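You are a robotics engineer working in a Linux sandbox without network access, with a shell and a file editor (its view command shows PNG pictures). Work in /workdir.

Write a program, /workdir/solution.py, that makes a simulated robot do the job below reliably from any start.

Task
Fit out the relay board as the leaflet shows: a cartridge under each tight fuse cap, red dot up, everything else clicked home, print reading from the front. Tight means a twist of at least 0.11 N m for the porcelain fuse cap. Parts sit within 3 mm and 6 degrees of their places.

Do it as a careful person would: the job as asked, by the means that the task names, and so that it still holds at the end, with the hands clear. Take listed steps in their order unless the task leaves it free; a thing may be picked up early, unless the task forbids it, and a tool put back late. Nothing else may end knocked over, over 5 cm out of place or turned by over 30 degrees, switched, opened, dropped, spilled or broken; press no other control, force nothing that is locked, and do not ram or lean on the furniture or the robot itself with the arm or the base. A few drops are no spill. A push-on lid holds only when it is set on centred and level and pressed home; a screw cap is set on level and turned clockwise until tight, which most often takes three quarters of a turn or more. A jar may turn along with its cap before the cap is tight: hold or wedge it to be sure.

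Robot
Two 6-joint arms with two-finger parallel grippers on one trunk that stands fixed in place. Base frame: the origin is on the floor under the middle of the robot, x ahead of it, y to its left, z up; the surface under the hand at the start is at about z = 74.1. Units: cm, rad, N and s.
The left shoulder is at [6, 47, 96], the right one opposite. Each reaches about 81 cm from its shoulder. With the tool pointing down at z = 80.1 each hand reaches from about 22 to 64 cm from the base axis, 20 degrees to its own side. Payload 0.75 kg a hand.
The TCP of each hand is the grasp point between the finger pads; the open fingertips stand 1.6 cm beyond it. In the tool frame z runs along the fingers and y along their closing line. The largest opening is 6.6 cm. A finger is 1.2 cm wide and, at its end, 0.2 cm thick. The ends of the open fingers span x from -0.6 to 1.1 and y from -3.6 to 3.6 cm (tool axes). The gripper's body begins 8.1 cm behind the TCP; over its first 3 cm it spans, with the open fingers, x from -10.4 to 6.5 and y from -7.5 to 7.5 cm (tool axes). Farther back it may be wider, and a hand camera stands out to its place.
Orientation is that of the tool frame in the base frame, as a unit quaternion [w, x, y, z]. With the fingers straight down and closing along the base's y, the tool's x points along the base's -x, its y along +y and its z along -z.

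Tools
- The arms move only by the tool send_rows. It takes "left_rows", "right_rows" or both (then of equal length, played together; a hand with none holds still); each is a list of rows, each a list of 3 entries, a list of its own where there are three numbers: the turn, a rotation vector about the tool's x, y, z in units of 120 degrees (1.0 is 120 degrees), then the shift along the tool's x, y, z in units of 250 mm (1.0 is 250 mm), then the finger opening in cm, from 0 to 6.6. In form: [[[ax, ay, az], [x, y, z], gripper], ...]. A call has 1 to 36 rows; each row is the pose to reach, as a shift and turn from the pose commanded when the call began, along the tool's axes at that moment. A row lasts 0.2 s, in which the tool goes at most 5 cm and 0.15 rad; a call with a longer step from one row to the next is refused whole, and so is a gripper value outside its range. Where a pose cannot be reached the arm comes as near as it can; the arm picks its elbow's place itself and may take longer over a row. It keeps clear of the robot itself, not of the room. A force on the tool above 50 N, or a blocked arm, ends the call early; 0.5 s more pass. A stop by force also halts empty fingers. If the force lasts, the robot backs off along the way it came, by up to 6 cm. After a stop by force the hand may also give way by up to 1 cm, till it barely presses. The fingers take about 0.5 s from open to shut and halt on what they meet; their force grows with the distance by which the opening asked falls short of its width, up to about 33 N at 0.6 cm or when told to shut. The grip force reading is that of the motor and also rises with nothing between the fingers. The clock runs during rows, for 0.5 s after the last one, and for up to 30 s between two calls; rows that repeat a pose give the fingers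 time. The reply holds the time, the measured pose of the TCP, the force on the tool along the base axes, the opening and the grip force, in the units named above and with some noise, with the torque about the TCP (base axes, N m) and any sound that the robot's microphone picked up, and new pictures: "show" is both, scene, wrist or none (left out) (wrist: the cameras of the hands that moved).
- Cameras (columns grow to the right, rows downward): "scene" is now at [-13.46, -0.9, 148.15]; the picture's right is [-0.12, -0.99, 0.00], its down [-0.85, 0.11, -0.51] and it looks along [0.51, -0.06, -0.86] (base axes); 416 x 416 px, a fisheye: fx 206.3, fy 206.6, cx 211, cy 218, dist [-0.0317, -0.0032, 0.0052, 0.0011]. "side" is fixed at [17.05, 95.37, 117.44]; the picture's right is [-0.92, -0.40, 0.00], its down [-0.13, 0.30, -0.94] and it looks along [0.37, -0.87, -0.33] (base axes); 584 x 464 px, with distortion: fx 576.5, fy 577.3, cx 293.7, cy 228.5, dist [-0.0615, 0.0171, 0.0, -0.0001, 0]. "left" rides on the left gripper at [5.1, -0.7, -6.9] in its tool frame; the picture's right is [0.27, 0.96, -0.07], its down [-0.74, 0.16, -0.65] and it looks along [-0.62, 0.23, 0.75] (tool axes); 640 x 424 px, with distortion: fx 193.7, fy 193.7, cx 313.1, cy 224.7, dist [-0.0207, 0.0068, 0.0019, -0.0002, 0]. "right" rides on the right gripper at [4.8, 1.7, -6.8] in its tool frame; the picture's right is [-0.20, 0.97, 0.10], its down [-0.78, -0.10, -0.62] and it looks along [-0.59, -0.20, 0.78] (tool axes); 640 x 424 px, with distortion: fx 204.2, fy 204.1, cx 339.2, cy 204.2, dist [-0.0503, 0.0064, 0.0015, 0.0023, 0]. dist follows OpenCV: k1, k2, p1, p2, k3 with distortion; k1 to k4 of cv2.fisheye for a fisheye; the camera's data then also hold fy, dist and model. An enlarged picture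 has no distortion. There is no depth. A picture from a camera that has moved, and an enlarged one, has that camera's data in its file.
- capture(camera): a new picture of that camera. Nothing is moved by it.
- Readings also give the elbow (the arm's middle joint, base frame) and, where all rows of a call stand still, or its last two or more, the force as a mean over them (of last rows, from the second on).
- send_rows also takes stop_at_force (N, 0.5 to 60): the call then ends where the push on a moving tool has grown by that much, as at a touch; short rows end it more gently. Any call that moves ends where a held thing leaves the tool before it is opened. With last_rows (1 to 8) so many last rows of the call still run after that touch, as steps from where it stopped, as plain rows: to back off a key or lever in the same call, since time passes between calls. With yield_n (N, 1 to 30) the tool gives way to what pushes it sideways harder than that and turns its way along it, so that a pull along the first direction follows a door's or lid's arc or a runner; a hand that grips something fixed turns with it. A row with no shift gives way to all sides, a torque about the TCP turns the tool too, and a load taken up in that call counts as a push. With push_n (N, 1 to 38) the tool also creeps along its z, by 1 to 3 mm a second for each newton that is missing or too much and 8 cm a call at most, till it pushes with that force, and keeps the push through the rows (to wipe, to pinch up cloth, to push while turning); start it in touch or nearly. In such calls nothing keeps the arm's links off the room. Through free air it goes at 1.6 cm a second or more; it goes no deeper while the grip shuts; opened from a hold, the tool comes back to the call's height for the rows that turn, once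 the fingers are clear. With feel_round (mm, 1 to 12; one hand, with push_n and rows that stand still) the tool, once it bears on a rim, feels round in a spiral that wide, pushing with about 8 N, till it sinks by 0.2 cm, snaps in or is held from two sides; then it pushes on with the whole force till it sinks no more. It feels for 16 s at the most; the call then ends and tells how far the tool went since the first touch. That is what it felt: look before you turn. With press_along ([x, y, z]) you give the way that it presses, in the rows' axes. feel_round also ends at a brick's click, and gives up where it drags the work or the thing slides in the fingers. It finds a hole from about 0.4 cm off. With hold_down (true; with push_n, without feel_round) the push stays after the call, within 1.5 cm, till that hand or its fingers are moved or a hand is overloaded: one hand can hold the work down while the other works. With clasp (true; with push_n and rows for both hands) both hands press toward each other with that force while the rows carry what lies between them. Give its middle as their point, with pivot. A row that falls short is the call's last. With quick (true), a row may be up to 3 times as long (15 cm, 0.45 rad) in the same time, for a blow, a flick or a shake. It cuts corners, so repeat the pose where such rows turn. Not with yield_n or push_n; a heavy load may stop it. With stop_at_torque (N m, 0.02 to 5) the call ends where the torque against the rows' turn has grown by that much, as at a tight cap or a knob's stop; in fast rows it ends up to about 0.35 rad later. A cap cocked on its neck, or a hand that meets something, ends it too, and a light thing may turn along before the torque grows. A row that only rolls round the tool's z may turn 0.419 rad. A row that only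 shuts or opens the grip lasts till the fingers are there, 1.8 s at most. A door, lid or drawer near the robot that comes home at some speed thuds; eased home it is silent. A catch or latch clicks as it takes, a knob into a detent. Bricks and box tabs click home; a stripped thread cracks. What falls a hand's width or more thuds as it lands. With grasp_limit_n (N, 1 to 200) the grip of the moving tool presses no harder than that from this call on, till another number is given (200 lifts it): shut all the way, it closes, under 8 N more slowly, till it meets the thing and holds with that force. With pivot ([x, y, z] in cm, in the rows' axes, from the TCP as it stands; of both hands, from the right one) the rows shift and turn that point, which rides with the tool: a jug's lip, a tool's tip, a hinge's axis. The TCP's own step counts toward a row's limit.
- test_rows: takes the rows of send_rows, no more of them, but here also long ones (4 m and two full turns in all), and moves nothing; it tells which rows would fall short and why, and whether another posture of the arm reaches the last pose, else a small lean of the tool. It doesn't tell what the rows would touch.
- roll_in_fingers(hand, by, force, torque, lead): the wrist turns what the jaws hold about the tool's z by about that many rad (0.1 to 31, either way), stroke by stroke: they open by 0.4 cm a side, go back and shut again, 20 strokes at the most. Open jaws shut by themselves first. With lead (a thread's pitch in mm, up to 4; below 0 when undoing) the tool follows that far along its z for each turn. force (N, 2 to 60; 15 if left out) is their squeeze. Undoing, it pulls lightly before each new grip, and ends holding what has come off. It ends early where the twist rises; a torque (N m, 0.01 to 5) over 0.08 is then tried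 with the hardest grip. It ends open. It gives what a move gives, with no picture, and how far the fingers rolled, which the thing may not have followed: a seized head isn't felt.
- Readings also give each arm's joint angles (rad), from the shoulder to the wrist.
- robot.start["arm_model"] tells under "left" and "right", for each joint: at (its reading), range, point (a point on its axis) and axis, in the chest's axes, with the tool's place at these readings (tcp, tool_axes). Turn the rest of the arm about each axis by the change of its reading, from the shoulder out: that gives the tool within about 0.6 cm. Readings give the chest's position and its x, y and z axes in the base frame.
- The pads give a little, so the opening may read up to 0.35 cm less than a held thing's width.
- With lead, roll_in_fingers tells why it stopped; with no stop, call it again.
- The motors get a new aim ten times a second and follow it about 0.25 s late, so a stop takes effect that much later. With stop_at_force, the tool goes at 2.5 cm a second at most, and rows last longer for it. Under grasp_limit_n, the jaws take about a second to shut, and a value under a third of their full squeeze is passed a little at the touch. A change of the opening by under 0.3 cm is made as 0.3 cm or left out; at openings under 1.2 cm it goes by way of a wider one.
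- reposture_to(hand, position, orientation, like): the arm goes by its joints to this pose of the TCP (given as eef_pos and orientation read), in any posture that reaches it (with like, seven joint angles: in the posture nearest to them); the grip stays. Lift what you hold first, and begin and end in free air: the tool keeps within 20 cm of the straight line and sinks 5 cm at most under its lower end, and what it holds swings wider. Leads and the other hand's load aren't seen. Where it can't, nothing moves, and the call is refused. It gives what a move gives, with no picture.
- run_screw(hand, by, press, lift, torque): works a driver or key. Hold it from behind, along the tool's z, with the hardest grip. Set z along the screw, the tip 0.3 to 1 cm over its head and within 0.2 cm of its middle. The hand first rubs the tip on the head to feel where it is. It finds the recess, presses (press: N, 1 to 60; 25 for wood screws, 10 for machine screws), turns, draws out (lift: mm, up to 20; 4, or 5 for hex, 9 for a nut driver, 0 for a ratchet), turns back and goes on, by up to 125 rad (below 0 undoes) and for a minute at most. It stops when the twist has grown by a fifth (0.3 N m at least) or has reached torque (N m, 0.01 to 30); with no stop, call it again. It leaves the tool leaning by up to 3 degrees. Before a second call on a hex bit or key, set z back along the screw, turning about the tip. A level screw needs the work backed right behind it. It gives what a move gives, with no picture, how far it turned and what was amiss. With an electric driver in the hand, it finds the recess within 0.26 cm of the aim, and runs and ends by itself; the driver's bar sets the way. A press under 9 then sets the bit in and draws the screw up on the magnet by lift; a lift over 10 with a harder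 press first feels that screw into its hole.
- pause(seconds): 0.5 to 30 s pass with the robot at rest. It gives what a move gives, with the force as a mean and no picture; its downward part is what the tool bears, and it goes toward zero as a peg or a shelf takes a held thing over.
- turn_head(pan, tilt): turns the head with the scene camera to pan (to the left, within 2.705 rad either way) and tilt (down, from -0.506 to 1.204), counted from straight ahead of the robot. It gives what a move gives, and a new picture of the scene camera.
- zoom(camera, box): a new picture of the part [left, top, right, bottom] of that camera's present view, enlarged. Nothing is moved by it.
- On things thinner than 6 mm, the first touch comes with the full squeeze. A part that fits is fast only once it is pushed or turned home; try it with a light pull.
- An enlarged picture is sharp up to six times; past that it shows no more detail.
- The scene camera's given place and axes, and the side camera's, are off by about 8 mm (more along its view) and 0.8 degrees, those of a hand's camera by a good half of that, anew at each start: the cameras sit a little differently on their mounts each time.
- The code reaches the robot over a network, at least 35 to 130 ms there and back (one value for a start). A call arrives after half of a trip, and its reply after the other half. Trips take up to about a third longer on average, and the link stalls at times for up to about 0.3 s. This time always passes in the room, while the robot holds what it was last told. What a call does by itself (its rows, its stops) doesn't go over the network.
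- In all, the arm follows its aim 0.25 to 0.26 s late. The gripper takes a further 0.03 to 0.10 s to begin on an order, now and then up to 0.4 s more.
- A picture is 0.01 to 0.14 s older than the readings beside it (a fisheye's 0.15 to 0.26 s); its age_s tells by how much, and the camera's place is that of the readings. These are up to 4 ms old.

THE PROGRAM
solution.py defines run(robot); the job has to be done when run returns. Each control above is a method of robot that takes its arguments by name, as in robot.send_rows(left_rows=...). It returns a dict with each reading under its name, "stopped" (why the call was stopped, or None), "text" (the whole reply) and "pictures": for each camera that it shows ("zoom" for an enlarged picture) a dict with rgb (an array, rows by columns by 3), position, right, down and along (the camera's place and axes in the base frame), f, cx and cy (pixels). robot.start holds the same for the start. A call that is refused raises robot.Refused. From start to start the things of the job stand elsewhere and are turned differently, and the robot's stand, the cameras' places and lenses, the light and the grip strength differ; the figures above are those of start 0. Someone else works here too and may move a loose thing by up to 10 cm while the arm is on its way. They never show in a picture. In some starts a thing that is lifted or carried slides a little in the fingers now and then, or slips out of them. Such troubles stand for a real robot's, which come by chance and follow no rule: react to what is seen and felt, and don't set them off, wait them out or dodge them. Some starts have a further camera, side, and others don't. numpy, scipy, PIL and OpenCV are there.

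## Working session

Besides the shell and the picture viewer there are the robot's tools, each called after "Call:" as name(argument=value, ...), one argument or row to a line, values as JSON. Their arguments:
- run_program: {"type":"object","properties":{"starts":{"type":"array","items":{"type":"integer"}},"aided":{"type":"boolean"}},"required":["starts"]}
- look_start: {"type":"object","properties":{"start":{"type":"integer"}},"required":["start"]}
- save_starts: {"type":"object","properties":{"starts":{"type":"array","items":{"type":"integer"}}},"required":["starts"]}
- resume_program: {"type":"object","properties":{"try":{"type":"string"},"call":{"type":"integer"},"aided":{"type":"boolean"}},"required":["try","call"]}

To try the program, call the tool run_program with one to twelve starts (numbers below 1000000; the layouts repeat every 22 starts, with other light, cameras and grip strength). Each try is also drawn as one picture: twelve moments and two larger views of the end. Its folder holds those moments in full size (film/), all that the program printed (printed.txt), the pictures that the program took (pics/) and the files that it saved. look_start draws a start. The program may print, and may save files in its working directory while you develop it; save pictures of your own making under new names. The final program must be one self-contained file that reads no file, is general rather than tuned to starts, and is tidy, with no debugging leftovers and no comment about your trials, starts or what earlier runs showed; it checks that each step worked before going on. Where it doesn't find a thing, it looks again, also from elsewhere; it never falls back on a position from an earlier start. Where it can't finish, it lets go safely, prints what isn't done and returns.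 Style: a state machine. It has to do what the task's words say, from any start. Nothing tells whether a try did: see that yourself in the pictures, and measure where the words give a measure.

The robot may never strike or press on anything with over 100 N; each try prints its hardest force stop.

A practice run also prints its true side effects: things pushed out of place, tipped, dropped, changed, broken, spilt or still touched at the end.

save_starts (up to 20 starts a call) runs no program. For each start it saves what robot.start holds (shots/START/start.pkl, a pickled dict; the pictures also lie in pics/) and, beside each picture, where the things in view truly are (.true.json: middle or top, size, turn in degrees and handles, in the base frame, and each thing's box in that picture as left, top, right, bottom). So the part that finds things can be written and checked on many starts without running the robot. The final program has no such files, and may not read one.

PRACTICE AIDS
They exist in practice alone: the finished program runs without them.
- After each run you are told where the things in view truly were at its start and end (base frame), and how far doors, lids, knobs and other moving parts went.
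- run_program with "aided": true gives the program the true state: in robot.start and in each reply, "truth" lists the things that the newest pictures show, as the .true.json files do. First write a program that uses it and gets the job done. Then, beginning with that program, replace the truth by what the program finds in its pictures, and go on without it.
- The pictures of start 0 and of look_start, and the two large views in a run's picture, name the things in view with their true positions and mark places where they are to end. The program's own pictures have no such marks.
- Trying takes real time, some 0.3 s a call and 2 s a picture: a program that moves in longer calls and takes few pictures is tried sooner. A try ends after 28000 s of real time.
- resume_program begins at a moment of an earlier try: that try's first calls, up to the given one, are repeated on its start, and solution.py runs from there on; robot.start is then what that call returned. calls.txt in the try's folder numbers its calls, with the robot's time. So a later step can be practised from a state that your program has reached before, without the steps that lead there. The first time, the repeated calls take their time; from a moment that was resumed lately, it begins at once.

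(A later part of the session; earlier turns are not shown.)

View /workdir/tmp/m.png

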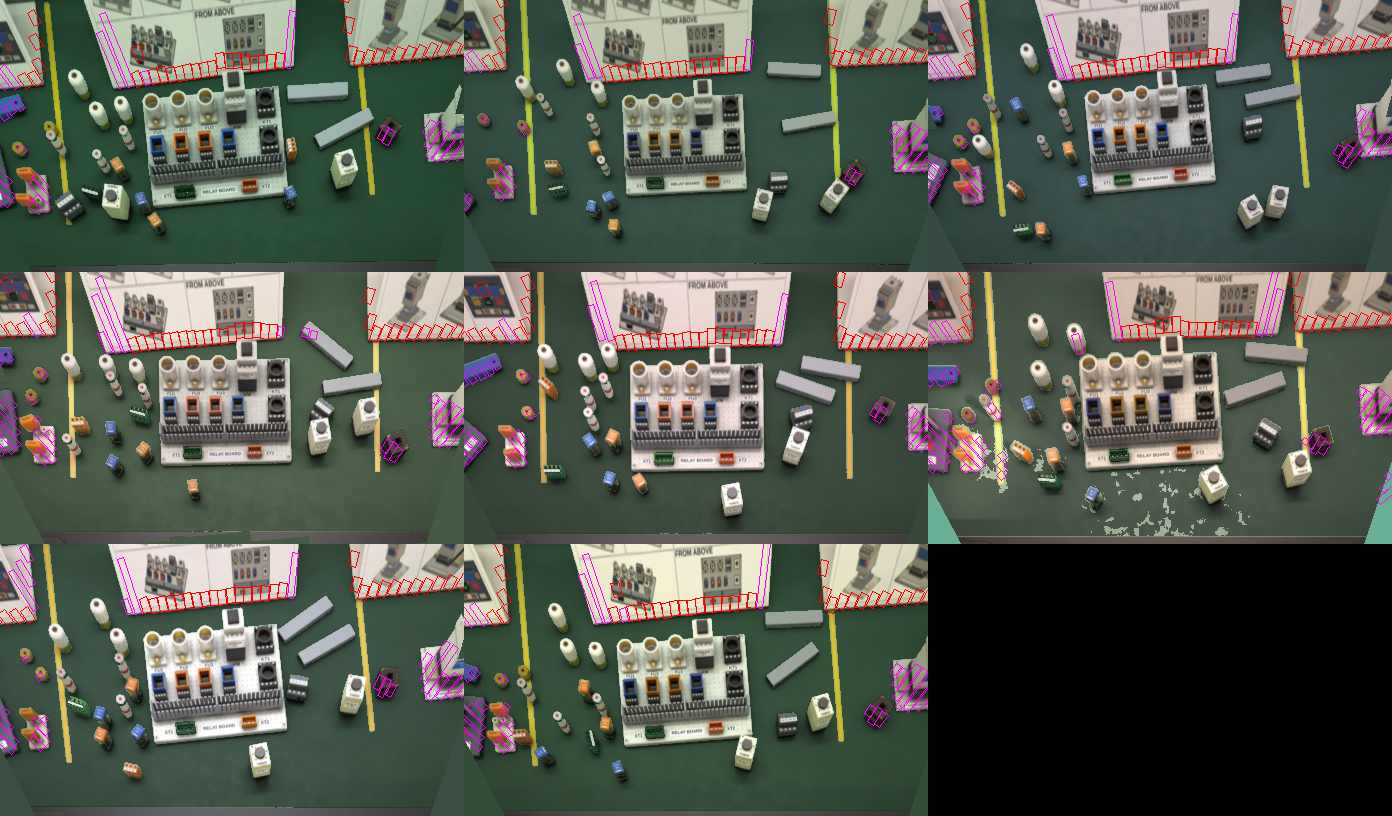

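```bash
cd /workdir && python - <<'E'
import sys;sys.path.insert(0,'dev')
from ed import *
ed('f','if far == distances[-1] and apply(ray, (near, 0, 0))[0] > self.board[0, 3] + 10:','if far - near > 7 and apply(ray, (near, 0, 0))[0] > self.board[0, 3] + 12:')
edfun('d','mat_colour','''
    @functools.cached_property
    def mat_colour(self):
        pixels = self.rgb[::4, ::4].reshape(-1, 3)
        red, green, blue = np.log(pixels.T + 12)
        greenness = (green - red) * (green > blue - 0.1) * (pixels[:, 1] > 50)
        mat = pixels[greenness > max(0.5 * np.percentile(greenness, 88), 0.05)]
        return np.median(mat, 0) if len(mat) > 0.05 * len(pixels) else np.array(MAT, np.float32)
''')
ed('d','''        likeness = (unit(change) * unit(self.contrast)[:, None]).sum(2)[:, 1:-1]
''','''        likeness = (unit(change) * unit(self.contrast)[:, None]).sum(2)[:, 1:-1]
        likeness = np.where(norm(self.contrast, axis=1)[:, None] < FAINT, np.maximum(likeness, -0.6 * likeness), likeness)
''')
ed('d','NEAR = 1.5\n','NEAR = 1.5\nFAINT = 60  # The light may reverse a contrast that is weaker than this.\n')
E
cat > tmp/e1.py <<'E'
"""edge shares of hold / verify snaps for several FAINT"""
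import sys;sys.path.insert(0,'dev')
from lib import *
import collections
S=module('h');R=collections.defaultdict(list)
for s in(1,4,5,9):
    run=f'017_start{s}';L=[l.split() for l in open(f'runs/{run}/log.txt') if l[0]=='#'];st={int(l[0][1:]):l[3] for l in L}
    for d in snaps(run,S):
        if not hasattr(d,'view') or d.cur is None or d.view[1]<300: continue
        state=st[max(k for k in st if k<d.n)]
        if state not in('align','verify'): continue
        b=bench_of(d,S);p=b.parts[d.cur];P=p.place if d.hold is None else d.tool@d.hold
        for q in b.parts:
            if q.kind is b.kinds[0] and q.seat and q is not p: q.place=b.on_board(q.seat,1.0)
        v=d.get().reduced(2);o=[(S.fingers_shape(d.width),d.tool),*b.scene(p)];r=[]
        for S.FAINT in(0,60,100):
            Q,sh=S.fit_edges([v],p.kind.shape,P,P,S.spread((.1,.1,.2),.4),o,(8,4));r+=[sh,np.linalg.norm((Q-P)[:3,3])*10]
            G=S.shift(0.4,0.3,0)@P;r.append(S.fit_edges([v],p.kind.shape,G,G,S.spread(0.01,.1),o,(6,3))[1])
        R[state,p.kind.name].append(r)
for k in sorted(R): print(k,len(R[k]),np.mean(R[k],0),np.min(R[k],0)[::3])
E
python tmp/e1.py
```

```text
('align', 'blue relay') 6 [0.58 0.43 0.05 0.64 0.49 0.06 0.66 0.45 0.08] [0.48 0.5  0.52]
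('align', 'contact block') 3 [0.55 0.93 0.21 0.58 0.91 0.22 0.6  0.79 0.23] [0.49 0.48 0.48]
('align', 'fuse cap') 12 [0.51 0.68 0.1  0.54 0.64 0.11 0.56 0.64 0.12] [0.19 0.19 0.29]
('align', 'fuse cartridge') 12 [0.7  0.56 0.09 0.74 0.55 0.11 0.77 0.55 0.12] [0.64 0.69 0.72]
('align', 'green terminal block') 3 [0.8  0.57 0.03 0.83 0.56 0.05 0.84 0.57 0.07] [0.75 0.76 0.77]
('align', 'orange relay') 6 [0.66 0.61 0.04 0.72 0.62 0.05 0.73 0.62 0.1 ] [0.55 0.63 0.66]
('align', 'orange terminal block') 3 [0.63 0.57 0.02 0.76 0.47 0.03 0.77 0.48 0.05] [0.62 0.72 0.75]
('align', 'timer') 8 [0.68 0.5  0.11 0.71 0.49 0.14 0.73 0.48 0.18] [0.6  0.6  0.68]
('verify', 'blue relay') 6 [0.82 0.71 0.05 0.82 0.71 0.06 0.82 0.71 0.07] [0.79 0.79 0.79]
('verify', 'contact block') 3 [0.61 0.89 0.16 0.66 0.85 0.16 0.66 0.86 0.16] [0.58 0.62 0.62]
('verify', 'duct cover') 2 [0.31 1.58 0.08 0.92 0.87 0.19 0.92 0.87 0.19] [0.24 0.83 0.83]
('verify', 'fuse cap') 12 [0.63 0.6  0.15 0.65 0.6  0.15 0.71 0.56 0.16] [0.48 0.53 0.61]
('verify', 'fuse cartridge') 12 [0.8  1.54 0.09 0.81 1.5  0.11 0.84 1.51 0.12] [0.58 0.56 0.57]
('verify', 'green terminal block') 3 [0.73 0.25 0.02 0.78 0.29 0.03 0.78 0.29 0.07] [0.68 0.7  0.69]
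('verify', 'orange relay') 6 [0.82 0.82 0.05 0.82 0.82 0.06 0.81 0.82 0.09] [0.78 0.78 0.77]
('verify', 'orange terminal block') 3 [0.73 0.86 0.03 0.72 0.82 0.03 0.74 0.8  0.04] [0.71 0.71 0.72]
('verify', 'timer') 8 [0.69 0.53 0.12 0.72 0.55 0.14 0.75 0.57 0.18] [0.62 0.62 0.69]
```

```bash
cd /workdir && python - <<'E'
import sys;sys.path.insert(0,'dev')
from ed import *
ed('d','FAINT = 60','FAINT = 80')
ed('e','''            if reply["stopped"]:
                self.lose_aim()
                raise Setback(reply["stopped"])''','''            if reply["stopped"] or "out of reach" in reply["text"]:
                self.lose_aim()
                raise Setback(reply["stopped"] or "the arm fell short")''')
ed('e','''            else:
                break

    def grip''','''            else:
                return
        if norm(self.error(goal, tip)[:3] / (1, 1, 2)) > 0.3:
            self.lose_aim()
            raise Setback("the hand does not get to its place")

    def grip''')
ed('f','''    fastening: str = "click"
''','''    fastening: str = "click"
    rest: float = 0.0  # how far short of its end it stays till a cap is turned
''')
ed('f','3.6, 1.6, [Hold(0, 2.1, 0, 4.1)], 24, "none")','3.6, 1.0, [Hold(0, 2.1, 0, 4.1)], 24, "none", 0.6)')
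ed('f','24, "thread")','24, "thread", THREAD_LENGTH)')
ed('f','''kind, place, 2, others) for place in places]''','''kind, place, 0.6 * kind.shape.radius, others)
                 for place in places]''')
ed('g','''GRIPPER_BODY = np.concatenate([lattice((-3.5, -7.5, -14), (3.5, 7.5, -8.1), 2.6),
                               lattice((-10.4, -3, -14), (-5.5, 3, -8.1), 2.1),
                               lattice((-3.5, -3.5, -23), (3.5, 3.5, -18), 6)])
CAMERA_BODY = lattice((-1.1,) * 3, (1.1,) * 3, 2)
HOVER = 5.5
''','''# The hand comes at a part from this far back, and its bodies are drawn out by as much.
HOVER = 5.5
GRIPPER_BODY = np.concatenate([lattice((-3.5, -7.5, -12 - HOVER), (3.5, 7.5, -8.1), 3.2),
                               lattice((-10.4, -3, -12 - HOVER), (-5.5, 3, -8.1), 3.2),
                               lattice((-3.5, -3.5, -22 - HOVER), (3.5, 3.5, -22), 6)])
CAMERA_BODY = lattice((-1.1, -1.1, -1.1 - HOVER), (1.1,) * 3, 2)
''')
ed('h','''                bench.find_parts(views, kind, leads)
''','''                bench.find_parts(views, kind, leads)
        bench.map_clutter(from_above(views, bench.table))
''')
ed('h','''            return self.inspect if moves and np.isfinite(self.move.cost) else self.survey
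''','''            if moves and np.isfinite(self.move.cost):
                return self.inspect
            self.attempts[kind, seat] += 4
            return self.survey
''')
ed('h','''        rest = THREAD_LENGTH * self.bench.scale * (self.move.part.kind.fastening == "thread")
''','''        rest = self.move.part.kind.rest * self.bench.scale
''')
edfun('h','verify','''
    def verify(self):
        """Measures the part in its seat, now that the fingers have let go."""
        part, shape = self.move.part, self.move.part.kind.shape
        self.arm.grip(min(self.arm.opening + 1.5, OPEN))
        home = self.measure_board() @ part.place
        view, others = self.arm.look(part.middle, shape.radius + 1.5), self.surroundings(part)
        view = view if part.kind.is_slender else view.reduced(2)
        slack, least = (1.1, 0.3) if part.kind.fastening == "none" else (0.22, 0.15)
        fits = [fit_edges([view], shape, guess, guess, spread((0.03, 0.03, 0.2), 0.4), others, (8, 4))
                for guess in (shift(z=height) @ home for height in np.arange(0, slack + 0.2, 0.35))]
        place, share = max(fits, key=lambda fit: fit[1] - 0.15 * fit[0][2, 3])
        error = to_vector(inv(home) @ place)
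        self.verdict = error * np.repeat([10, 57], 3), share, self.is_fast
        if self.is_fast and share > least and norm(error[:2]) < 0.25 and error[2] < slack and norm(error[3:]) < 5 * DEG:
            part.seat = self.seat
        else:
            part.place = part.place @ from_vector(error)
        return self.choose
''')
ed('dev/dbg.py',"bench=f(j.bench,'kinds parts board_shape')","bench=f(j.bench,'kinds parts board_shape first_map clutter'),clutter=[(tuple(s.high-s.low),P) for s,P in j.bench.clutter]")
ed('dev/dbg.py',"r=go();b=s.bench;log(' missing'","r=go();b=s.bench;STATES[-1]=pack(b.first_map);log(' missing'")
ed('dev/dbg.py','''def run(robot):''','''def restore(j,data,first):
    d=pickle.loads(data);j.bench.parts=[Part(**dec(j,p)) for p in d['parts']]
    for o,x in zip([j,j.bench,*j.arms],[d['job'],d['bench'],*d['arms']]): vars(o).update(dec(j,x))
    j.bench.resize(j.bench.scale);j.bench.clutter=[(block(*s),P) for s,P in d.get('clutter',())]
    if first: j.bench.first_map=View(cv2.imdecode(first[0],1),*first[1:]);STATES[-1]=first
    return getattr(j,d['state'])
def run(robot):''')
ed('dev/dbg.py','''        d=pickle.loads(RESUME[1]);j.robot.n+=RESUME[0];j.bench.parts=[Part(**dec(j,p)) for p in d['parts']]
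        for o,x in zip([j,j.bench,*j.arms],[d['job'],d['bench'],*d['arms']]): vars(o).update(dec(j,x))
        j.bench.resize(j.bench.scale);j.head.turn();state=getattr(j,d['state'])
''','''        j.robot.n+=RESUME[0];state=restore(j,*pickle.loads(RESUME[1]));j.head.turn()
''')
ed('dev/dbg.py',"|\\w+ joints allow)","|\\w+ joints allow|stops so far)")
ed('dev/dbg.py',"LIMIT=2700","LIMIT=3600")
ed('dev/build.py',"return 'RESUME=%r\\n'%((int(n),pickle.load(open(f'/workdir/runs/{r}/states.pkl','rb'))[int(n)]),)","st=pickle.load(open(f'/workdir/runs/{r}/states.pkl','rb'));return 'RESUME=%r\\n'%((int(n),pickle.dumps((st[int(n)],st.get(-1)))),)")
ed('dev/lib.py',''';d=pickle.loads(st[n])''','')
ed('dev/lib.py','''j.bench.parts=[m.Part(**m.dec(j,p)) for p in d['parts']]
    for o,x in zip([j,j.bench,*j.arms],[d['job'],d['bench'],*d['arms']]): vars(o).update(m.dec(j,x))
    j.bench.resize(j.bench.scale);j.state=d['state'];return m,j''','''j.state=m.restore(j,st[n],st.get(-1)).__name__;return m,j''')
E
cat > dev/sum.py <<'E'
"""sum.py RUNPREFIX [max] : one line per start, plus troubles"""
import sys,glob,re
for d in sorted(glob.glob(f'/workdir/runs/{sys.argv[1]}*'),key=lambda d:int(d.split('start')[-1])):
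    L=open(d+'/log.txt').read().split('\n');st=[l for l in L if l.startswith('#')];c=lambda w:sum(l.split()[3]==w for l in st)
    print(d.split('/')[-1],st[-1][:28],'ok',sum('VERDICT' in l and ' ok ' in l for l in L),*(f'{w[:4]} {c(w)}' for w in('survey','inspect','drag','set_down','align','put_aside','hunt','search') if c(w)))
    cur='';seen=set()
    for l in L:
        if l.startswith('#'):
            n=' '.join(l.split()[::3][:2])
            if 'inspect' in l: cur=' '.join(l.split('cost')[0].split()[4:])
        m=re.match(r'  hold \[(.*?)\]',l);k=re.match(r'  seen (\S+)',l)
        if re.search(r'SETBACK|BAD|missing \[\(|Error|TIME|heard: (?!snap$)',l) or (m and max(abs(float(x)) for x in m.group(1).split())>3) or (k and float(k.group(1))<1.05):
            key=(cur,re.sub(r'[-\d. ]+','',l))
            if key not in seen and len(seen)<int((sys.argv+[7])[2]): print('    ',n,cur,'|',l.strip()[:48 if m or k else 120])
            seen.add(key)
E
cat > tmp/s4.py <<'E'
"""offline survey + whole plan for runs"""
import sys;sys.path.insert(0,'dev')
from lib import *
for a in sys.argv[1:]:
    run=a if '_' in a else '017_start'+a
    S=module('h');d=[d for d in snaps(run,S) if hasattr(d,'tiles')][0]
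    S,j=job_at(run,d.n);b=j.bench;V=[S.View(cv2.imdecode(v[0],1),*v[1:]) for v in d.tiles];b.parts=[];b.first_map=None;t=time.time();lo=[];hi=[]
    for leads in(8,30):
        for k in b.kinds:
            if b.missing(k):
                f=b.find_parts(V,k,leads)
                lo+=[(round(s,2),k.name) for s,P in f if any(p.place is P for p in b.parts)]
                hi+=[(round(s,2),k.name) for s,P in f if all(np.linalg.norm((p.place-P)[:3,3])>2 for p in b.parts if p.kind is k)]
    b.map_clutter(S.from_above(V,b.table))
    print(run,'%.0fs'%(time.time()-t),'missing',[k.name for k in b.kinds if b.missing(k)],'true',*[f'{x} {n}' for x,n in sorted(lo)[:2]],'false',*[f'{x} {n}' for x,n in sorted(hi)[-2:]]);t=time.time();out=[]
    for k,seat in j.open_seats():
        for i in range(5):
            ms=[S.plan_move(b,j.arms,p,seat) for p in b.parts if p.kind is k and not p.seat]
            if not ms: break
            m=min(ms,key=lambda m:m.cost);out.append('%s%s%.1f'%(k.name.split()[-1][:3]+':' if i==0 else '',m.purpose[0],m.cost));m.part.place=m.goal
            if m.purpose=='fit': m.part.seat=seat;break
    print('   %.0fs'%(time.time()-t),*out,flush=True)
E
(python tmp/s4.py 1 2 3 4 > tmp/o1.txt 2>&1 &  python tmp/s4.py 5 6 9 12 > tmp/o2.txt 2>&1; wait); cat tmp/o1.txt tmp/o2.txt
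```

```text
017_start1 31s missing [] true 1.4 contact block 1.46 fuse cartridge false 1.03 orange relay 1.08 orange relay
   10s car:f1.2 car:f0.8 car:f0.6 cap:f4.3 cap:f3.2 cap:f2.6 blo:s5.3 f2.1 tim:s7.0 f4.0 tim:s3.4 f0.3 rel:f0.2 rel:s3.5 f0.5 rel:f0.2 rel:f0.2 cov:s6.2 f0.9 cov:d21.8 f4.5 blo:f0.9 blo:s3.9 f0.9
017_start2 29s missing [] true 1.43 contact block 1.55 duct cover false 1.09 orange relay 1.14 orange relay
   6s car:f2.3 car:f1.8 car:f1.6 cap:f5.4 cap:f4.1 cap:f4.6 blo:s5.2 f2.0 tim:f5.3 tim:f0.4 rel:f0.7 rel:f1.3 rel:f0.7 rel:f0.8 cov:s8.6 f1.5 cov:finf blo:f1.4 blo:f1.6
017_start3 35s missing [] true 1.26 fuse cartridge 1.44 blue relay false 1.09 duct cover 1.09 orange relay
   9s car:f2.3 car:f1.9 car:f1.4 cap:f5.7 cap:f4.3 cap:s6.7 f3.3 blo:s5.6 f2.4 tim:s9.1 f6.1 tim:f2.0 rel:f0.6 rel:f1.4 rel:f0.6 rel:f1.4 cov:d17.4 s8.1 f1.4 cov:finf blo:f1.4 blo:f2.7
017_start4 43s missing [] true 1.47 fuse cartridge 1.47 orange terminal block false 1.05 duct cover 1.06 duct cover
   7s car:f1.9 car:f1.4 car:f1.1 cap:f6.2 cap:f4.3 cap:f3.7 blo:s5.9 f2.7 tim:f4.6 tim:f0.8 rel:f0.4 rel:f1.1 rel:f0.4 rel:f0.6 cov:s8.1 f1.1 cov:s10.3 f1.7 blo:f1.0 blo:f1.4
017_start5 40s missing [] true 1.51 blue relay 1.51 orange terminal block false 1.11 orange relay 1.14 orange relay
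   6s car:f1.8 car:f1.3 car:f1.0 cap:f6.3 cap:f4.3 cap:f3.6 blo:s6.0 f2.8 tim:f3.0 tim:f0.1 rel:f0.3 rel:f1.4 rel:f0.3 rel:f0.5 cov:s7.3 f1.1 cov:f4.1 blo:f1.1 blo:f1.4
017_start6 33s missing ['fuse cartridge'] true 1.29 fuse cartridge 1.45 orange terminal block false 1.16 fuse cartridge 1.16 fuse cartridge
   6s car:f1.5 car:f1.0 cap:f6.5 cap:f4.0 cap:f3.6 blo:s5.9 f2.7 tim:f6.5 tim:f1.1 rel:f0.2 rel:f0.8 rel:f0.2 rel:f0.3 cov:d15.6 s6.3 f0.9 cov:d20.8 f4.0 blo:f0.9 blo:f1.5
017_start9 34s missing [] true 1.45 fuse cartridge 1.5 contact block false 1.08 duct cover 1.09 duct cover
   6s car:f1.5 car:f1.0 car:f0.8 cap:f4.8 cap:f3.6 cap:f2.8 blo:f4.8 tim:f6.3 tim:f0.6 rel:f0.3 rel:f1.0 rel:f0.3 rel:f0.3 cov:d17.9 s6.6 f1.0 cov:finf blo:f0.9 blo:f1.5
017_start12 30s missing [] true 1.39 fuse cartridge 1.47 orange terminal block false 1.03 orange relay 1.04 duct cover
   6s car:f1.7 car:f1.3 car:f0.9 cap:f4.9 cap:f3.6 cap:f2.8 blo:s5.4 f2.2 tim:f5.7 tim:f1.0 rel:f0.4 rel:f0.9 rel:f0.4 rel:f0.4 cov:d15.3 s7.2 f1.2 cov:finf blo:f1.2 blo:f2.2
```

```bash
cd /workdir && cat > tmp/d1.py <<'E'
import sys;sys.path.insert(0,'dev')
from lib import *
for a in sys.argv[1:]:
    run=a if '_' in a else '017_start'+a
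    S=module('h');d=[d for d in snaps(run,S) if hasattr(d,'tiles')][0]
    S,j=job_at(run,d.n);b=j.bench;V=[S.View(cv2.imdecode(v[0],1),*v[1:]) for v in d.tiles];b.map_clutter(S.from_above(V,b.table))
    arm=j.arms[1];part=max((p for p in b.parts if p.kind.is_slender),key=lambda p:p.place[0,3])
    b.parts=[S.Part(k,b.on_board(s,k.home),s) for k in b.kinds[:6] for s in k.seats];ob=b.obstacles();shape=part.kind.shape
    print(run,part.place[:2,3],round(S.yaw_of(part.place)*57.3),np.linalg.norm((arm.shoulder-part.middle)[:2]).round(1))
    for side in(-1,1):
      for tilt in range(10,60,4):
        behind = shape.high[1] + 0.35 + (shape.high[2] - 0.3) * np.tan((tilt + 11) * S.DEG)
        T=part.place@S.hand_pose((0, side * behind, 0.3), 90 * side, tilt) @ S.shift(-S.FINGER[-1][2], 0, -S.FINGER[-1][0])
        st=np.linalg.norm(arm.wrist(T));inward=(arm.shoulder-part.middle)*[1,1,0];T2=S.shift(*S.unit(inward)*(S.norm(inward)-54))@T
        if 56<st<60.5: print('  ',side,tilt,'stretch %.1f'%st,*['fing %.1f body %.1f cam %.1f |'%(ob.clearance(S.apply(t,S.finger_points(4.0))),ob.clearance(S.apply(t,S.GRIPPER_BODY)),ob.clearance(S.apply(t,S.CAMERA_BODY+arm.eye[:3,3]))) for t in(T,T2)])
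E
python tmp/d1.py 2 3 9 12
```

```text
017_start2 [ 69.49 -18.25] 87 69.7
   -1 42 stretch 60.5 fing 0.3 body 3.0 cam 2.1 | fing 0.3 body 3.0 cam 2.1 |
   -1 46 stretch 59.8 fing 0.3 body 3.0 cam 1.5 | fing 0.3 body 3.0 cam 1.5 |
   -1 50 stretch 59.2 fing 0.3 body 3.0 cam 0.9 | fing 0.3 body 2.9 cam 0.9 |
   -1 54 stretch 58.8 fing 0.3 body 3.0 cam 0.2 | fing 0.3 body 2.3 cam 0.2 |
   -1 58 stretch 58.5 fing 0.3 body 3.0 cam -0.4 | fing 0.3 body 1.5 cam -0.4 |
017_start3 [ 68.42 -14.49] 98 70.4
   -1 42 stretch 60.4 fing 0.3 body 3.0 cam 1.6 | fing 0.3 body 3.0 cam 1.6 |
   -1 46 stretch 59.6 fing 0.3 body 3.0 cam 1.0 | fing 0.3 body 3.0 cam 1.0 |
   -1 50 stretch 59.0 fing 0.3 body 3.0 cam 0.4 | fing 0.3 body 3.0 cam 0.4 |
   -1 54 stretch 58.5 fing 0.3 body 3.0 cam -0.2 | fing 0.3 body 3.0 cam -0.2 |
   -1 58 stretch 58.2 fing 0.0 body 3.0 cam -0.9 | fing 0.3 body 3.0 cam -0.9 |
017_start9 [ 68.08 -12.03] 126 71.2
   -1 46 stretch 60.0 fing 0.3 body 3.0 cam 1.6 | fing 0.3 body 1.7 cam 1.6 |
   -1 50 stretch 59.3 fing 0.3 body 3.0 cam 1.0 | fing 0.3 body 1.0 cam 1.0 |
   -1 54 stretch 58.7 fing 0.3 body 3.0 cam 0.4 | fing 0.3 body 0.4 cam 0.4 |
   -1 58 stretch 58.4 fing 0.3 body 3.0 cam -0.2 | fing 0.3 body -0.1 cam -0.2 |
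017_start12 [ 68.27 -18.1 ] 92 68.6
   -1 38 stretch 59.8 fing 0.3 body 3.0 cam 2.7 | fing 0.3 body 3.0 cam 2.7 |
   -1 42 stretch 59.0 fing 0.3 body 3.0 cam 2.1 | fing 0.3 body 3.0 cam 2.1 |
   -1 46 stretch 58.2 fing 0.3 body 3.0 cam 1.6 | fing 0.3 body 3.0 cam 1.6 |
   -1 50 stretch 57.6 fing 0.3 body 3.0 cam 1.0 | fing 0.3 body 3.0 cam 1.0 |
   -1 54 stretch 57.1 fing 0.3 body 3.0 cam 0.4 | fing 0.3 body 3.0 cam 0.4 |
   -1 58 stretch 56.9 fing 0.3 body 3.0 cam -0.2 | fing 0.3 body 3.0 cam -0.2 |
```

```bash
cd /workdir && sed -i 's/        if 56<st<60.5: print.*/        if 57<st<59.7 and tilt<52: print("  ",tilt,"%.1f"%st,arm.backward(T),arm.backward(T2),S.strain(arm,T,4.,ob),S.strain(arm,T2,4.,ob))/' tmp/d1.py && sed -i 's/    arm=j.arms\[1\];/    S.JOINT_RANGE[0,4]=-1;arm=j.arms[1];/' tmp/d1.py && python tmp/d1.py 2 3 9 12; python - <<'E'
import pickle
d=pickle.load(open('/workdir/shots/2/start.pkl','rb'))
m=d['arm_model']['right']
print(m if not isinstance(m,dict) else {k:(v if k in('range','at') else '') for k,v in m.items()})
E
```

```text
017_start2 [ 69.49 -18.25] 87 69.7
   50 59.2 None [ 0.56  0.8   1.72 -1.84  0.46  2.29] inf 4.01390927958955
017_start3 [ 68.42 -14.49] 98 70.4
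   46 59.6 None [ 0.57  0.76  1.74 -1.93  0.3   2.25] inf 3.647390519318227
   50 59.0 None None inf inf
017_start9 [ 68.08 -12.03] 126 71.2
   50 59.3 None None inf inf
017_start12 [ 68.27 -18.1 ] 92 68.6
   42 59.0 None [ 0.51  0.74  1.69 -1.41  0.3   1.83] inf 2.2487327666636983
   46 58.2 None [ 0.52  0.75  1.72 -1.72  0.33  2.14] inf 2.3668913451130407
   50 57.6 None [ 0.53  0.76  1.75 -1.95  0.4   2.37] inf 3.8344313566298265
{'at': [1.00322, 0.79552, 0.0, 0.53617, 0.0007, 1.82928, 0.99815], 'range': [[-3.05433, 3.05433], [-1.81514, 1.22173], [0.0, 0.0], [0.03491, 3.10669], [-3.05433, 3.05433], [-1.8326, 2.19911], [-3.05433, 3.05433]], 'point': '', 'axis': '', 'slides': '', 'tcp': '', 'tool_axes': ''}
```

```bash
cd /workdir && python - <<'E'
import sys;sys.path.insert(0,'dev')
from ed import *
ed('e','[1.7, 1.17, 2.9','[1.7, 1.21, 2.9')
edfun('g','plan_drag','''
def plan_drag(arms, part, obstacles):
    """Hooking the fingertips behind a far, flat part and drawing it nearer; None if that is no help.

    Spread tips at its middle draw it all the way. Where they do not reach, shut ones swing its nearer end round.
    """
    arm = min(arms, key=lambda arm: norm(arm.shoulder - part.middle))
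    inward, shape = (arm.shoulder - part.middle) * [1, 1, 0], part.kind.shape
    if norm(inward) < 56.5:
        return None
    outline = apply(shift(z=1.5) @ part.place, lattice(shape.low - (0, 0, 0.7), shape.high, 1.0))
    ways = [apply(turn(z=veer), unit(inward)) * (norm(inward) - 53.5) / np.cos(1.2 * veer)
            for veer in np.array([0, -12, 12, -24, 24]) * DEG]
    whole = max(ways, key=lambda way: min(obstacles.clearance(outline + share * way, 0.7) for share in (0.25, 0.5, 0.75, 1)))
    x, y, _ = -inward @ part.place[:3, :3]
    hooks = [(0, 90 * np.sign(y), 4.0, whole)]
    hooks += [(-np.sign(x) * along, np.arctan2(y, x) / DEG, 0.0, 5 * unit(inward)) for along in (2, 3.5, 5)]
    moves = []
    for (along, yaw, opening, way), tilt in itertools.product(hooks, range(10, 53, 2)):
        behind = shape.high[1] + 0.35 + (shape.high[2] - 0.3) * np.tan((tilt + 11) * DEG)
        first, last = (hand_pose((along, np.sign(y) * behind, 0.3), yaw, lean) @ shift(-FINGER[-1][2], 0, -FINGER[-1][0])
                       for lean in (tilt, max(tilt - 1.2 * norm(way), 10)))
        start, end = part.place @ first, shift(*way) @ part.place @ last
        cost = sum(strain(arm, between(start, end, share), opening, obstacles) for share in np.linspace(0, 1, 5)) / 3
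        moves.append(Move(part, Grasp(arm, first, opening, 0), np.eye(4), end @ inv(first),
                          10 + (tilt / 20) ** 2 + 1.5 * abs(along) + cost, "drag"))
    return min((move for move in moves if np.isfinite(move.cost)), key=lambda move: move.cost, default=None)
''')
ed('h','''        part.place = goal
        return self.choose
''','''        return self.survey
''')
E
python - <<'E'
s=open('/workdir/tmp/s4.py').read()
s=s.replace("b.parts=[];b.first_map=None","b.parts=[] if os.environ.get('NEW') else b.parts;b.first_map=None")
s=s.replace("m.part.place=m.goal\n","""m.part.place=m.goal if m.purpose!='drag' else S.shift(*(m.goal@m.grasp.pose-m.part.place@m.grasp.pose)[:2,3])@m.part.place
            if m.purpose=='drag': out.append('(%.1f,t%.0f)'%(m.grasp.pose[0,3],180-S.lean_of(m.grasp.pose)/S.DEG))
""")
open('/workdir/tmp/s4.py','w').write(s)
E
(python tmp/s4.py 1 2 3  > tmp/o1.txt 2>&1 &  python tmp/s4.py  6 9 12 > tmp/o2.txt 2>&1; wait); cat tmp/o1.txt tmp/o2.txt | grep -o "cov:.*\|Error.*"
```

```text
cov:s6.2 f0.9 cov:d18.4 (-0.0,t36) f4.1 blo:f0.9 blo:s3.9 f0.9
cov:s8.6 f1.5 cov:d23.7 (-2.2,t42) d17.3 (-0.0,t32) f5.5 blo:f1.4 blo:f1.6
cov:d15.5 (0.0,t24) s8.1 f1.4 cov:d29.5 (-5.2,t44) d17.4 (-0.0,t34) f7.1 blo:f1.5 blo:f2.7
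cov:d14.6 (0.0,t16) s6.3 f0.9 cov:d17.7 (-0.0,t34) f3.8 blo:f0.9 blo:f1.5
cov:d15.8 (0.0,t26) s6.6 f1.0 cov:finf blo:f0.9 blo:f1.5
cov:d14.4 (0.0,t14) s7.2 f1.2 cov:d22.0 (-2.1,t40) d16.3 (-0.0,t28) f4.3 blo:f1.2 blo:f2.2
```

```bash
cd /workdir && cat > tmp/x_top.py <<'E'
def _choose(self):
    b=self.bench;arm=self.arms[1]
    part=min((p for p in b.parts if p.kind.is_slender),key=lambda p:p.place[0,3]);shape=part.kind.shape
    log('COVERS',[(p.place[:2,3],round(yaw_of(p.place)/DEG)) for p in b.parts if p.kind.is_slender])
    self.k=getattr(self,'k',0)+1
    if self.k>3: return None
    inward=(arm.shoulder-part.middle)*[1,1,0];x,y,_=-inward@part.place[:3,:3]
    ob=b.obstacles(part);way=unit(inward)*(2.0 if self.k!=2 else -2.0)
    opts=[hand_pose((0,0,shape.high[2]),90*np.sign(y),t)@shift(-FINGER[-1][2],0,-FINGER[-1][0]) for t in range(10,52,4)]
    g=min(opts,key=lambda g:strain(arm,part.place@g,4.0,ob)+g[2,2]*2);T=part.place@g
    log('tilt',180-lean_of(g)/DEG,strain(arm,T,4.0,ob))
    if not np.isfinite(strain(arm,T,4.0,ob)): return None
    self.move=Move(part,Grasp(arm,g,4.0,0),np.eye(4),part.place,0,'drag')
    arm.opening=4.0;self.travel(arm,shift(z=2)@T);arm.move(shift(z=0.5)@T)
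    depth=(0.35,0.35,0.7)[self.k-1]
    arm.move(shift(z=-depth)@T,0.15,free=False);log('down',arm.error(T,PAD),arm.force)
    arm.move(shift(*way)@shift(z=-depth)@T,0.15,free=False);log('drawn',arm.error(shift(*way)@T,PAD),arm.force)
    arm.move(shift(z=3)@arm.tool,free=False)
    return self.survey
Job.choose=_choose
E
python dev/build.py dev/dbg.py tmp/x_top.py
```

```text
(no output)
```

Call:
run_program(
  starts=[2,6,12],
)

```text
start 2: the program ran to its end; ended at 173 s after 100 calls; force stops 0; side effects: none; picture: runs/018_start2/film.png
truly, at the start (base frame, cm): fuse cartridge middle [54.3, 31.1, 75.7], turned -74.0 degrees; fuse cartridge middle [44.4, 28.5, 75.7], turned -66.0 degrees; fuse cartridge middle [59.0, 42.9, 75.7], turned -86.0 degrees; porcelain fuse cap middle [62.5, 29.9, 75.3], turned -88.0 degrees; porcelain fuse cap middle [67.6, 38.2, 75.3], turned -62.0 degrees; porcelain fuse cap middle [63.6, 48.0, 75.3], turned 27.0 degrees; blue plug-in relay middle [36.3, 27.2, 75.3], turned -152.0 degrees; orange plug-in relay middle [48.2, 30.5, 75.3], turned 107.0 degrees; orange plug-in relay middle [29.6, 25.9, 75.3], turned -93.0 degrees; blue plug-in relay middle [34.1, 31.1, 75.3], turned 80.0 degrees; plug-in timer middle [34.4, -9.7, 76.5], turned -103.0 degrees; plug-in timer middle [36.6, -26.8, 76.5], turned -129.0 degrees; auxiliary contact block middle [41.5, -13.8, 75.0], turned -86.0 degrees; green terminal block middle [39.3, 40.3, 74.8], turned -78.0 degrees; orange terminal block middle [44.8, 41.3, 74.8], turned -89.0 degrees; duct cover middle [57.0, -21.5, 73.9], turned -80.0 degrees
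truly, at the end (base frame, cm): fuse cartridge middle [54.3, 31.1, 75.7], turned -74.0 degrees; fuse cartridge middle [44.4, 28.5, 75.7], turned -66.0 degrees; fuse cartridge middle [59.0, 42.9, 75.7], turned -86.0 degrees; porcelain fuse cap middle [62.5, 29.9, 75.3], turned -88.0 degrees; porcelain fuse cap middle [67.6, 38.2, 75.3], turned -62.0 degrees; porcelain fuse cap middle [63.6, 48.0, 75.3], turned 27.0 degrees; blue plug-in relay middle [36.3, 27.2, 75.3], turned -152.0 degrees; orange plug-in relay middle [48.2, 30.5, 75.3], turned 107.0 degrees; orange plug-in relay middle [29.6, 25.9, 75.3], turned -93.0 degrees; blue plug-in relay middle [34.1, 31.1, 75.3], turned 80.0 degrees; plug-in timer middle [34.4, -9.7, 76.5], turned -103.0 degrees; plug-in timer middle [36.6, -26.8, 76.5], turned -129.0 degrees; auxiliary contact block middle [41.5, -13.8, 75.0], turned -86.0 degrees; green terminal block middle [39.3, 40.3, 74.8], turned -78.0 degrees; orange terminal block middle [44.8, 41.3, 74.8], turned -89.0 degrees; duct cover middle [56.1, -22.1, 73.9], turned -80.0 degrees

start 6: the program ran to its end; ended at 184 s after 100 calls; force stops 0; side effects: none; picture: runs/018_start6/film.png
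truly, at the start (base frame, cm): fuse cartridge middle [45.0, 27.2, 76.6], turned -82.0 degrees; fuse cartridge middle [55.7, 27.1, 76.6], turned -78.0 degrees; fuse cartridge middle [51.5, 46.5, 76.6], turned -54.0 degrees; porcelain fuse cap middle [68.5, 25.9, 76.1], turned -89.0 degrees; porcelain fuse cap middle [59.8, 34.5, 76.1], turned -69.0 degrees; porcelain fuse cap middle [70.8, 35.1, 76.1], turned -15.0 degrees; blue plug-in relay middle [30.1, 21.8, 76.1], turned -117.0 degrees; orange plug-in relay middle [39.2, 31.0, 76.1], turned -78.0 degrees; orange plug-in relay middle [51.0, 27.6, 76.1], turned -79.0 degrees; blue plug-in relay middle [51.5, 36.8, 76.1], turned -71.0 degrees; plug-in timer middle [32.2, -6.9, 77.5], turned -61.0 degrees; plug-in timer middle [36.0, -26.7, 77.5], turned -76.0 degrees; auxiliary contact block middle [46.2, -20.3, 75.9], turned -123.0 degrees; green terminal block middle [34.6, 32.9, 75.5], turned -94.0 degrees; orange terminal block middle [41.6, 39.5, 75.5], turned -120.0 degrees; duct cover middle [57.8, -17.5, 74.6], turned -71.0 degrees
truly, at the end (base frame, cm): fuse cartridge middle [45.0, 27.2, 76.6], turned -82.0 degrees; fuse cartridge middle [55.7, 27.1, 76.6], turned -78.0 degrees; fuse cartridge middle [51.5, 46.5, 76.6], turned -54.0 degrees; porcelain fuse cap middle [68.5, 25.9, 76.1], turned -89.0 degrees; porcelain fuse cap middle [59.8, 34.5, 76.1], turned -69.0 degrees; porcelain fuse cap middle [70.8, 35.1, 76.1], turned -15.0 degrees; blue plug-in relay middle [30.1, 21.8, 76.1], turned -117.0 degrees; orange plug-in relay middle [39.2, 31.0, 76.1], turned -78.0 degrees; orange plug-in relay middle [51.0, 27.6, 76.1], turned -79.0 degrees; blue plug-in relay middle [51.5, 36.8, 76.1],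 turned -71.0 degrees; plug-in timer middle [32.2, -6.9, 77.5], turned -61.0 degrees; plug-in timer middle [36.0, -26.7, 77.5], turned -76.0 degrees; auxiliary contact block middle [46.2, -20.3, 75.9], turned -123.0 degrees; green terminal block middle [34.6, 32.9, 75.5], turned -94.0 degrees; orange terminal block middle [41.6, 39.5, 75.5], turned -120.0 degrees; duct cover middle [57.0, -17.9, 74.6], turned -73.0 degrees

start 12: the program ran to its end; ended at 175 s after 100 calls; force stops 0; side effects: none; picture: runs/018_start12/film.png
truly, at the start (base frame, cm): fuse cartridge middle [45.9, 28.8, 77.1], turned -119.0 degrees; fuse cartridge middle [41.7, 38.1, 77.1], turned -36.0 degrees; fuse cartridge middle [49.4, 46.5, 77.1], turned -137.0 degrees; porcelain fuse cap middle [58.4, 29.7, 76.6], turned -69.0 degrees; porcelain fuse cap middle [67.5, 39.2, 76.6], turned -58.0 degrees; porcelain fuse cap middle [59.2, 36.5, 76.6], turned -12.0 degrees; blue plug-in relay middle [30.3, 24.3, 76.6], turned -71.0 degrees; orange plug-in relay middle [40.6, 27.2, 76.6], turned -101.0 degrees; orange plug-in relay middle [49.4, 32.3, 76.6], turned 84.0 degrees; blue plug-in relay middle [33.8, 42.6, 76.6], turned 31.0 degrees; plug-in timer middle [33.8, -6.0, 77.9], turned -104.0 degrees; plug-in timer middle [43.2, -23.6, 77.9], turned -73.0 degrees; auxiliary contact block middle [42.2, -16.2, 76.4], turned -84.0 degrees; green terminal block middle [37.7, 31.2, 76.1], turned 13.0 degrees; orange terminal block middle [39.0, 48.3, 76.1], turned -83.0 degrees; duct cover middle [57.5, -17.8, 75.2], turned -53.0 degrees
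truly, at the end (base frame, cm): fuse cartridge middle [45.9, 28.8, 77.1], turned -119.0 degrees; fuse cartridge middle [41.7, 38.1, 77.1], turned -36.0 degrees; fuse cartridge middle [49.4, 46.5, 77.1], turned -137.0 degrees; porcelain fuse cap middle [58.4, 29.7, 76.6], turned -69.0 degrees; porcelain fuse cap middle [67.5, 39.2, 76.6], turned -58.0 degrees; porcelain fuse cap middle [59.2, 36.5, 76.6], turned -12.0 degrees; blue plug-in relay middle [30.3, 24.3, 76.6], turned -71.0 degrees; orange plug-in relay middle [40.6, 27.2, 76.6], turned -101.0 degrees; orange plug-in relay middle [49.4, 32.3, 76.6], turned 84.0 degrees; blue plug-in relay middle [33.8, 42.6, 76.6], turned 31.0 degrees; plug-in timer middle [33.8, -6.0, 77.9], turned -104.0 degrees; plug-in timer middle [43.2, -23.6, 77.9], turned -73.0 degrees; auxiliary contact block middle [42.2, -16.2, 76.4], turned -84.0 degrees; green terminal block middle [37.7, 31.2, 76.1], turned 13.0 degrees; orange terminal block middle [39.0, 48.3, 76.1], turned -83.0 degrees; duct cover middle [56.3, -18.3, 75.2], turned -55.0 degrees
```

```bash
cd /workdir; grep -hE "COVERS|tilt|down|drawn|missing \[\(" runs/018_start*/log.txt | sed 's/array//g' | cut -c1-150
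```

```text
COVERS [(([ 68.29, -18.13]), 93), (([ 56.95, -17.79]), 127)]
tilt 10.00 0.03
down [-0.05  0.06 -0.16  0.    0.   -0.  ] [-3.5 -1.5  8.6]
drawn [-0.28 -0.16 -0.21 -0.01  0.01 -0.  ] [6.2 3.5 2.3]
COVERS [(([ 68.29, -18.14]), 93), (([ 55.6, -18.5]), 127)]
tilt 10.00 0.00
down [-0.41 -0.2  -0.2  -0.01  0.01  0.  ] [-6.1 -2.4  3.1]
drawn [-0.23 -0.06 -0.19 -0.01  0.01  0.  ] [-6.6 -3.6  3.3]
COVERS [(([ 68.29, -18.14]), 93), (([ 57.26, -17.58]), 125)]
tilt 14.00 0.00
down [-0.43 -0.18 -0.16 -0.01  0.02 -0.  ] [-0.5 -0.5  9.7]
drawn [-0.52 -0.27 -0.21 -0.01  0.02  0.01] [5.7 3.  3.3]
COVERS [(([ 68.29, -18.14]), 93), (([ 55.78, -18.33]), 125)]
COVERS [(([ 69.54, -18.27]), 86), (([ 56.5 , -20.75]), 100)]
tilt 10.00 0.00
down [-0.16 -0.08 -0.07 -0.    0.01 -0.  ] [-2.4 -1.9 10.7]
drawn [-0.22 -0.15 -0.13 -0.    0.01 -0.01] [5.1 2.4 0.6]
COVERS [(([ 69.54, -18.26]), 86), (([ 54.96, -21.44]), 100)]
tilt 10.00 0.00
down [-0.18 -0.03 -0.09 -0.    0.01  0.  ] [-0.5 -0.8  9.3]
drawn [-0.23 -0.06 -0.1  -0.    0.01  0.  ] [-6.1 -3.8  6.8]
COVERS [(([ 69.54, -18.26]), 87), (([ 56.87, -20.6 ]), 100)]
tilt 10.00 0.00
down [-0.26 -0.13 -0.07 -0.    0.01  0.  ] [-5.8 -2.5  9.6]
drawn [-0.47 -0.14 -0.14 -0.01  0.02  0.  ] [6.3 3.6 1.5]
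COVERS [(([ 69.54, -18.26]), 86), (([ 55.58, -21.25]), 100)]
 missing [('fuse cartridge', 1)]
COVERS [(([ 66.46, -22.55]), 84), (([ 57.62, -17.2 ]), 109)]
tilt 14.00 0.00
down [-0.36 -0.15 -0.26 -0.    0.01  0.  ] [-3.5 -3.   4.2]
drawn [-0.36 -0.2  -0.25 -0.01  0.01  0.  ] [6.2 3.6 0.6]
 missing [('fuse cartridge', 1)]
COVERS [(([ 66.46, -22.56]), 84), (([ 56.18, -18.  ]), 108)]
tilt 10.00 0.00
down [-0.36 -0.3  -0.24 -0.01  0.01 -0.  ] [-3.2 -1.8  4. ]
drawn [-0.23 -0.11 -0.23 -0.01  0.01  0.01] [-5.6 -3.   4.2]
 missing [('fuse cartridge', 1)]
COVERS [(([ 66.46, -22.56]), 84), (([ 58.02, -16.93]), 113)]
tilt 14.00 0.01
down [-0.52 -0.19 -0.23 -0.01  0.02  0.  ] [-5.8 -2.2  6.6]
drawn [-0.4  -0.17 -0.27 -0.01  0.02 -0.  ] [5.4 3.7 3.3]
 missing [('fuse cartridge', 1)]
COVERS [(([ 56.87, -17.6 ]), 107), (([ 66.64, -30.19]), 85)]
```

```bash
cd /workdir
python - <<'E'
import sys;sys.path.insert(0,'dev')
from ed import *
edfun('g','plan_drag','''
def plan_drag(arms, part, obstacles):
    """Setting the fingertips on a far, flat part and drawing it within reach; None if that is no help."""
    arm = min(arms, key=lambda arm: norm(arm.shoulder - part.middle))
    inward, shape = (arm.shoulder - part.middle) * [1, 1, 0], part.kind.shape
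    if norm(inward) < 56.5:
        return None
    outline = apply(shift(z=1.5) @ part.place, lattice(shape.low - (0, 0, 0.7), shape.high, 1.0))
    ways = [apply(turn(z=veer), unit(inward)) * (norm(inward) - 53.5) / np.cos(1.2 * veer)
            for veer in np.array([0, -12, 12, -24, 24]) * DEG]
    way = max(ways, key=lambda way: min(obstacles.clearance(outline + share * way, 0.7) for share in (0.25, 0.5, 0.75, 1)))
    top, bearing, moves = part.middle + shape.middle, np.arctan2(-inward[1], -inward[0]) / DEG, []
    for tilt in range(10, 53, 2):
        start, end = (hand_pose(point, bearing, lean) @ shift(-FINGER[-1][2], 0, -FINGER[-1][0])
                      for point, lean in ((top, tilt), (top + way, max(tilt - 1.2 * norm(way), 10))))
        touch = Grasp(arm, inv(part.place) @ start, 1.6, 10 + (tilt / 20) ** 2)
        cost = sum(strain(arm, between(start, end, share), touch.width, obstacles) for share in np.linspace(0, 1, 5))
        moves.append(Move(part, touch, np.eye(4), end @ inv(touch.pose), touch.cost + cost, "drag"))
    return min((move for move in moves if np.isfinite(move.cost)), key=lambda move: move.cost, default=None)
''')
edfun('h','drag','''
    def drag(self):
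        arm, touch = self.arm, self.move.grasp
        start, end = self.move.part.place @ touch.pose, self.move.goal @ touch.pose
        arm.grip(touch.width)
        arm.move(shift(z=1) @ start)
        for place, height in ((start, -0.7), (end, -0.7), (end, 3)):
            arm.move(shift(z=height) @ place, 0.2, free=False)
        return self.survey
''')
E
(python tmp/s4.py 1 2 3  > tmp/o1.txt 2>&1 &  python tmp/s4.py  6 9 12 > tmp/o2.txt 2>&1; wait); cat tmp/o1.txt tmp/o2.txt | grep -o "cov:.*\|.*Error.*"; python dev/build.py dev/dbg.py
```

```text
cov:s6.2 f0.9 cov:d12.4 (-0.0,t30) f4.1 blo:f0.9 blo:s3.9 f0.9
cov:s8.6 f1.5 cov:d15.3 (-0.2,t38) f5.5 blo:f1.4 blo:f1.6
cov:d11.0 (0.0,t20) s8.1 f1.4 cov:d16.3 (-0.1,t38) f7.1 blo:f1.5 blo:f2.7
cov:d10.4 (0.1,t12) s6.3 f0.9 cov:d12.0 (0.0,t26) f3.8 blo:f0.9 blo:f1.5
cov:d11.2 (-0.0,t22) s6.6 f1.0 cov:d17.2 (0.0,t40) s7.5 f1.4 blo:f0.9 blo:f1.5
cov:d10.3 (-0.1,t10) s7.2 f1.2 cov:d13.8 (-0.1,t36) f4.3 blo:f1.2 blo:f2.2
```

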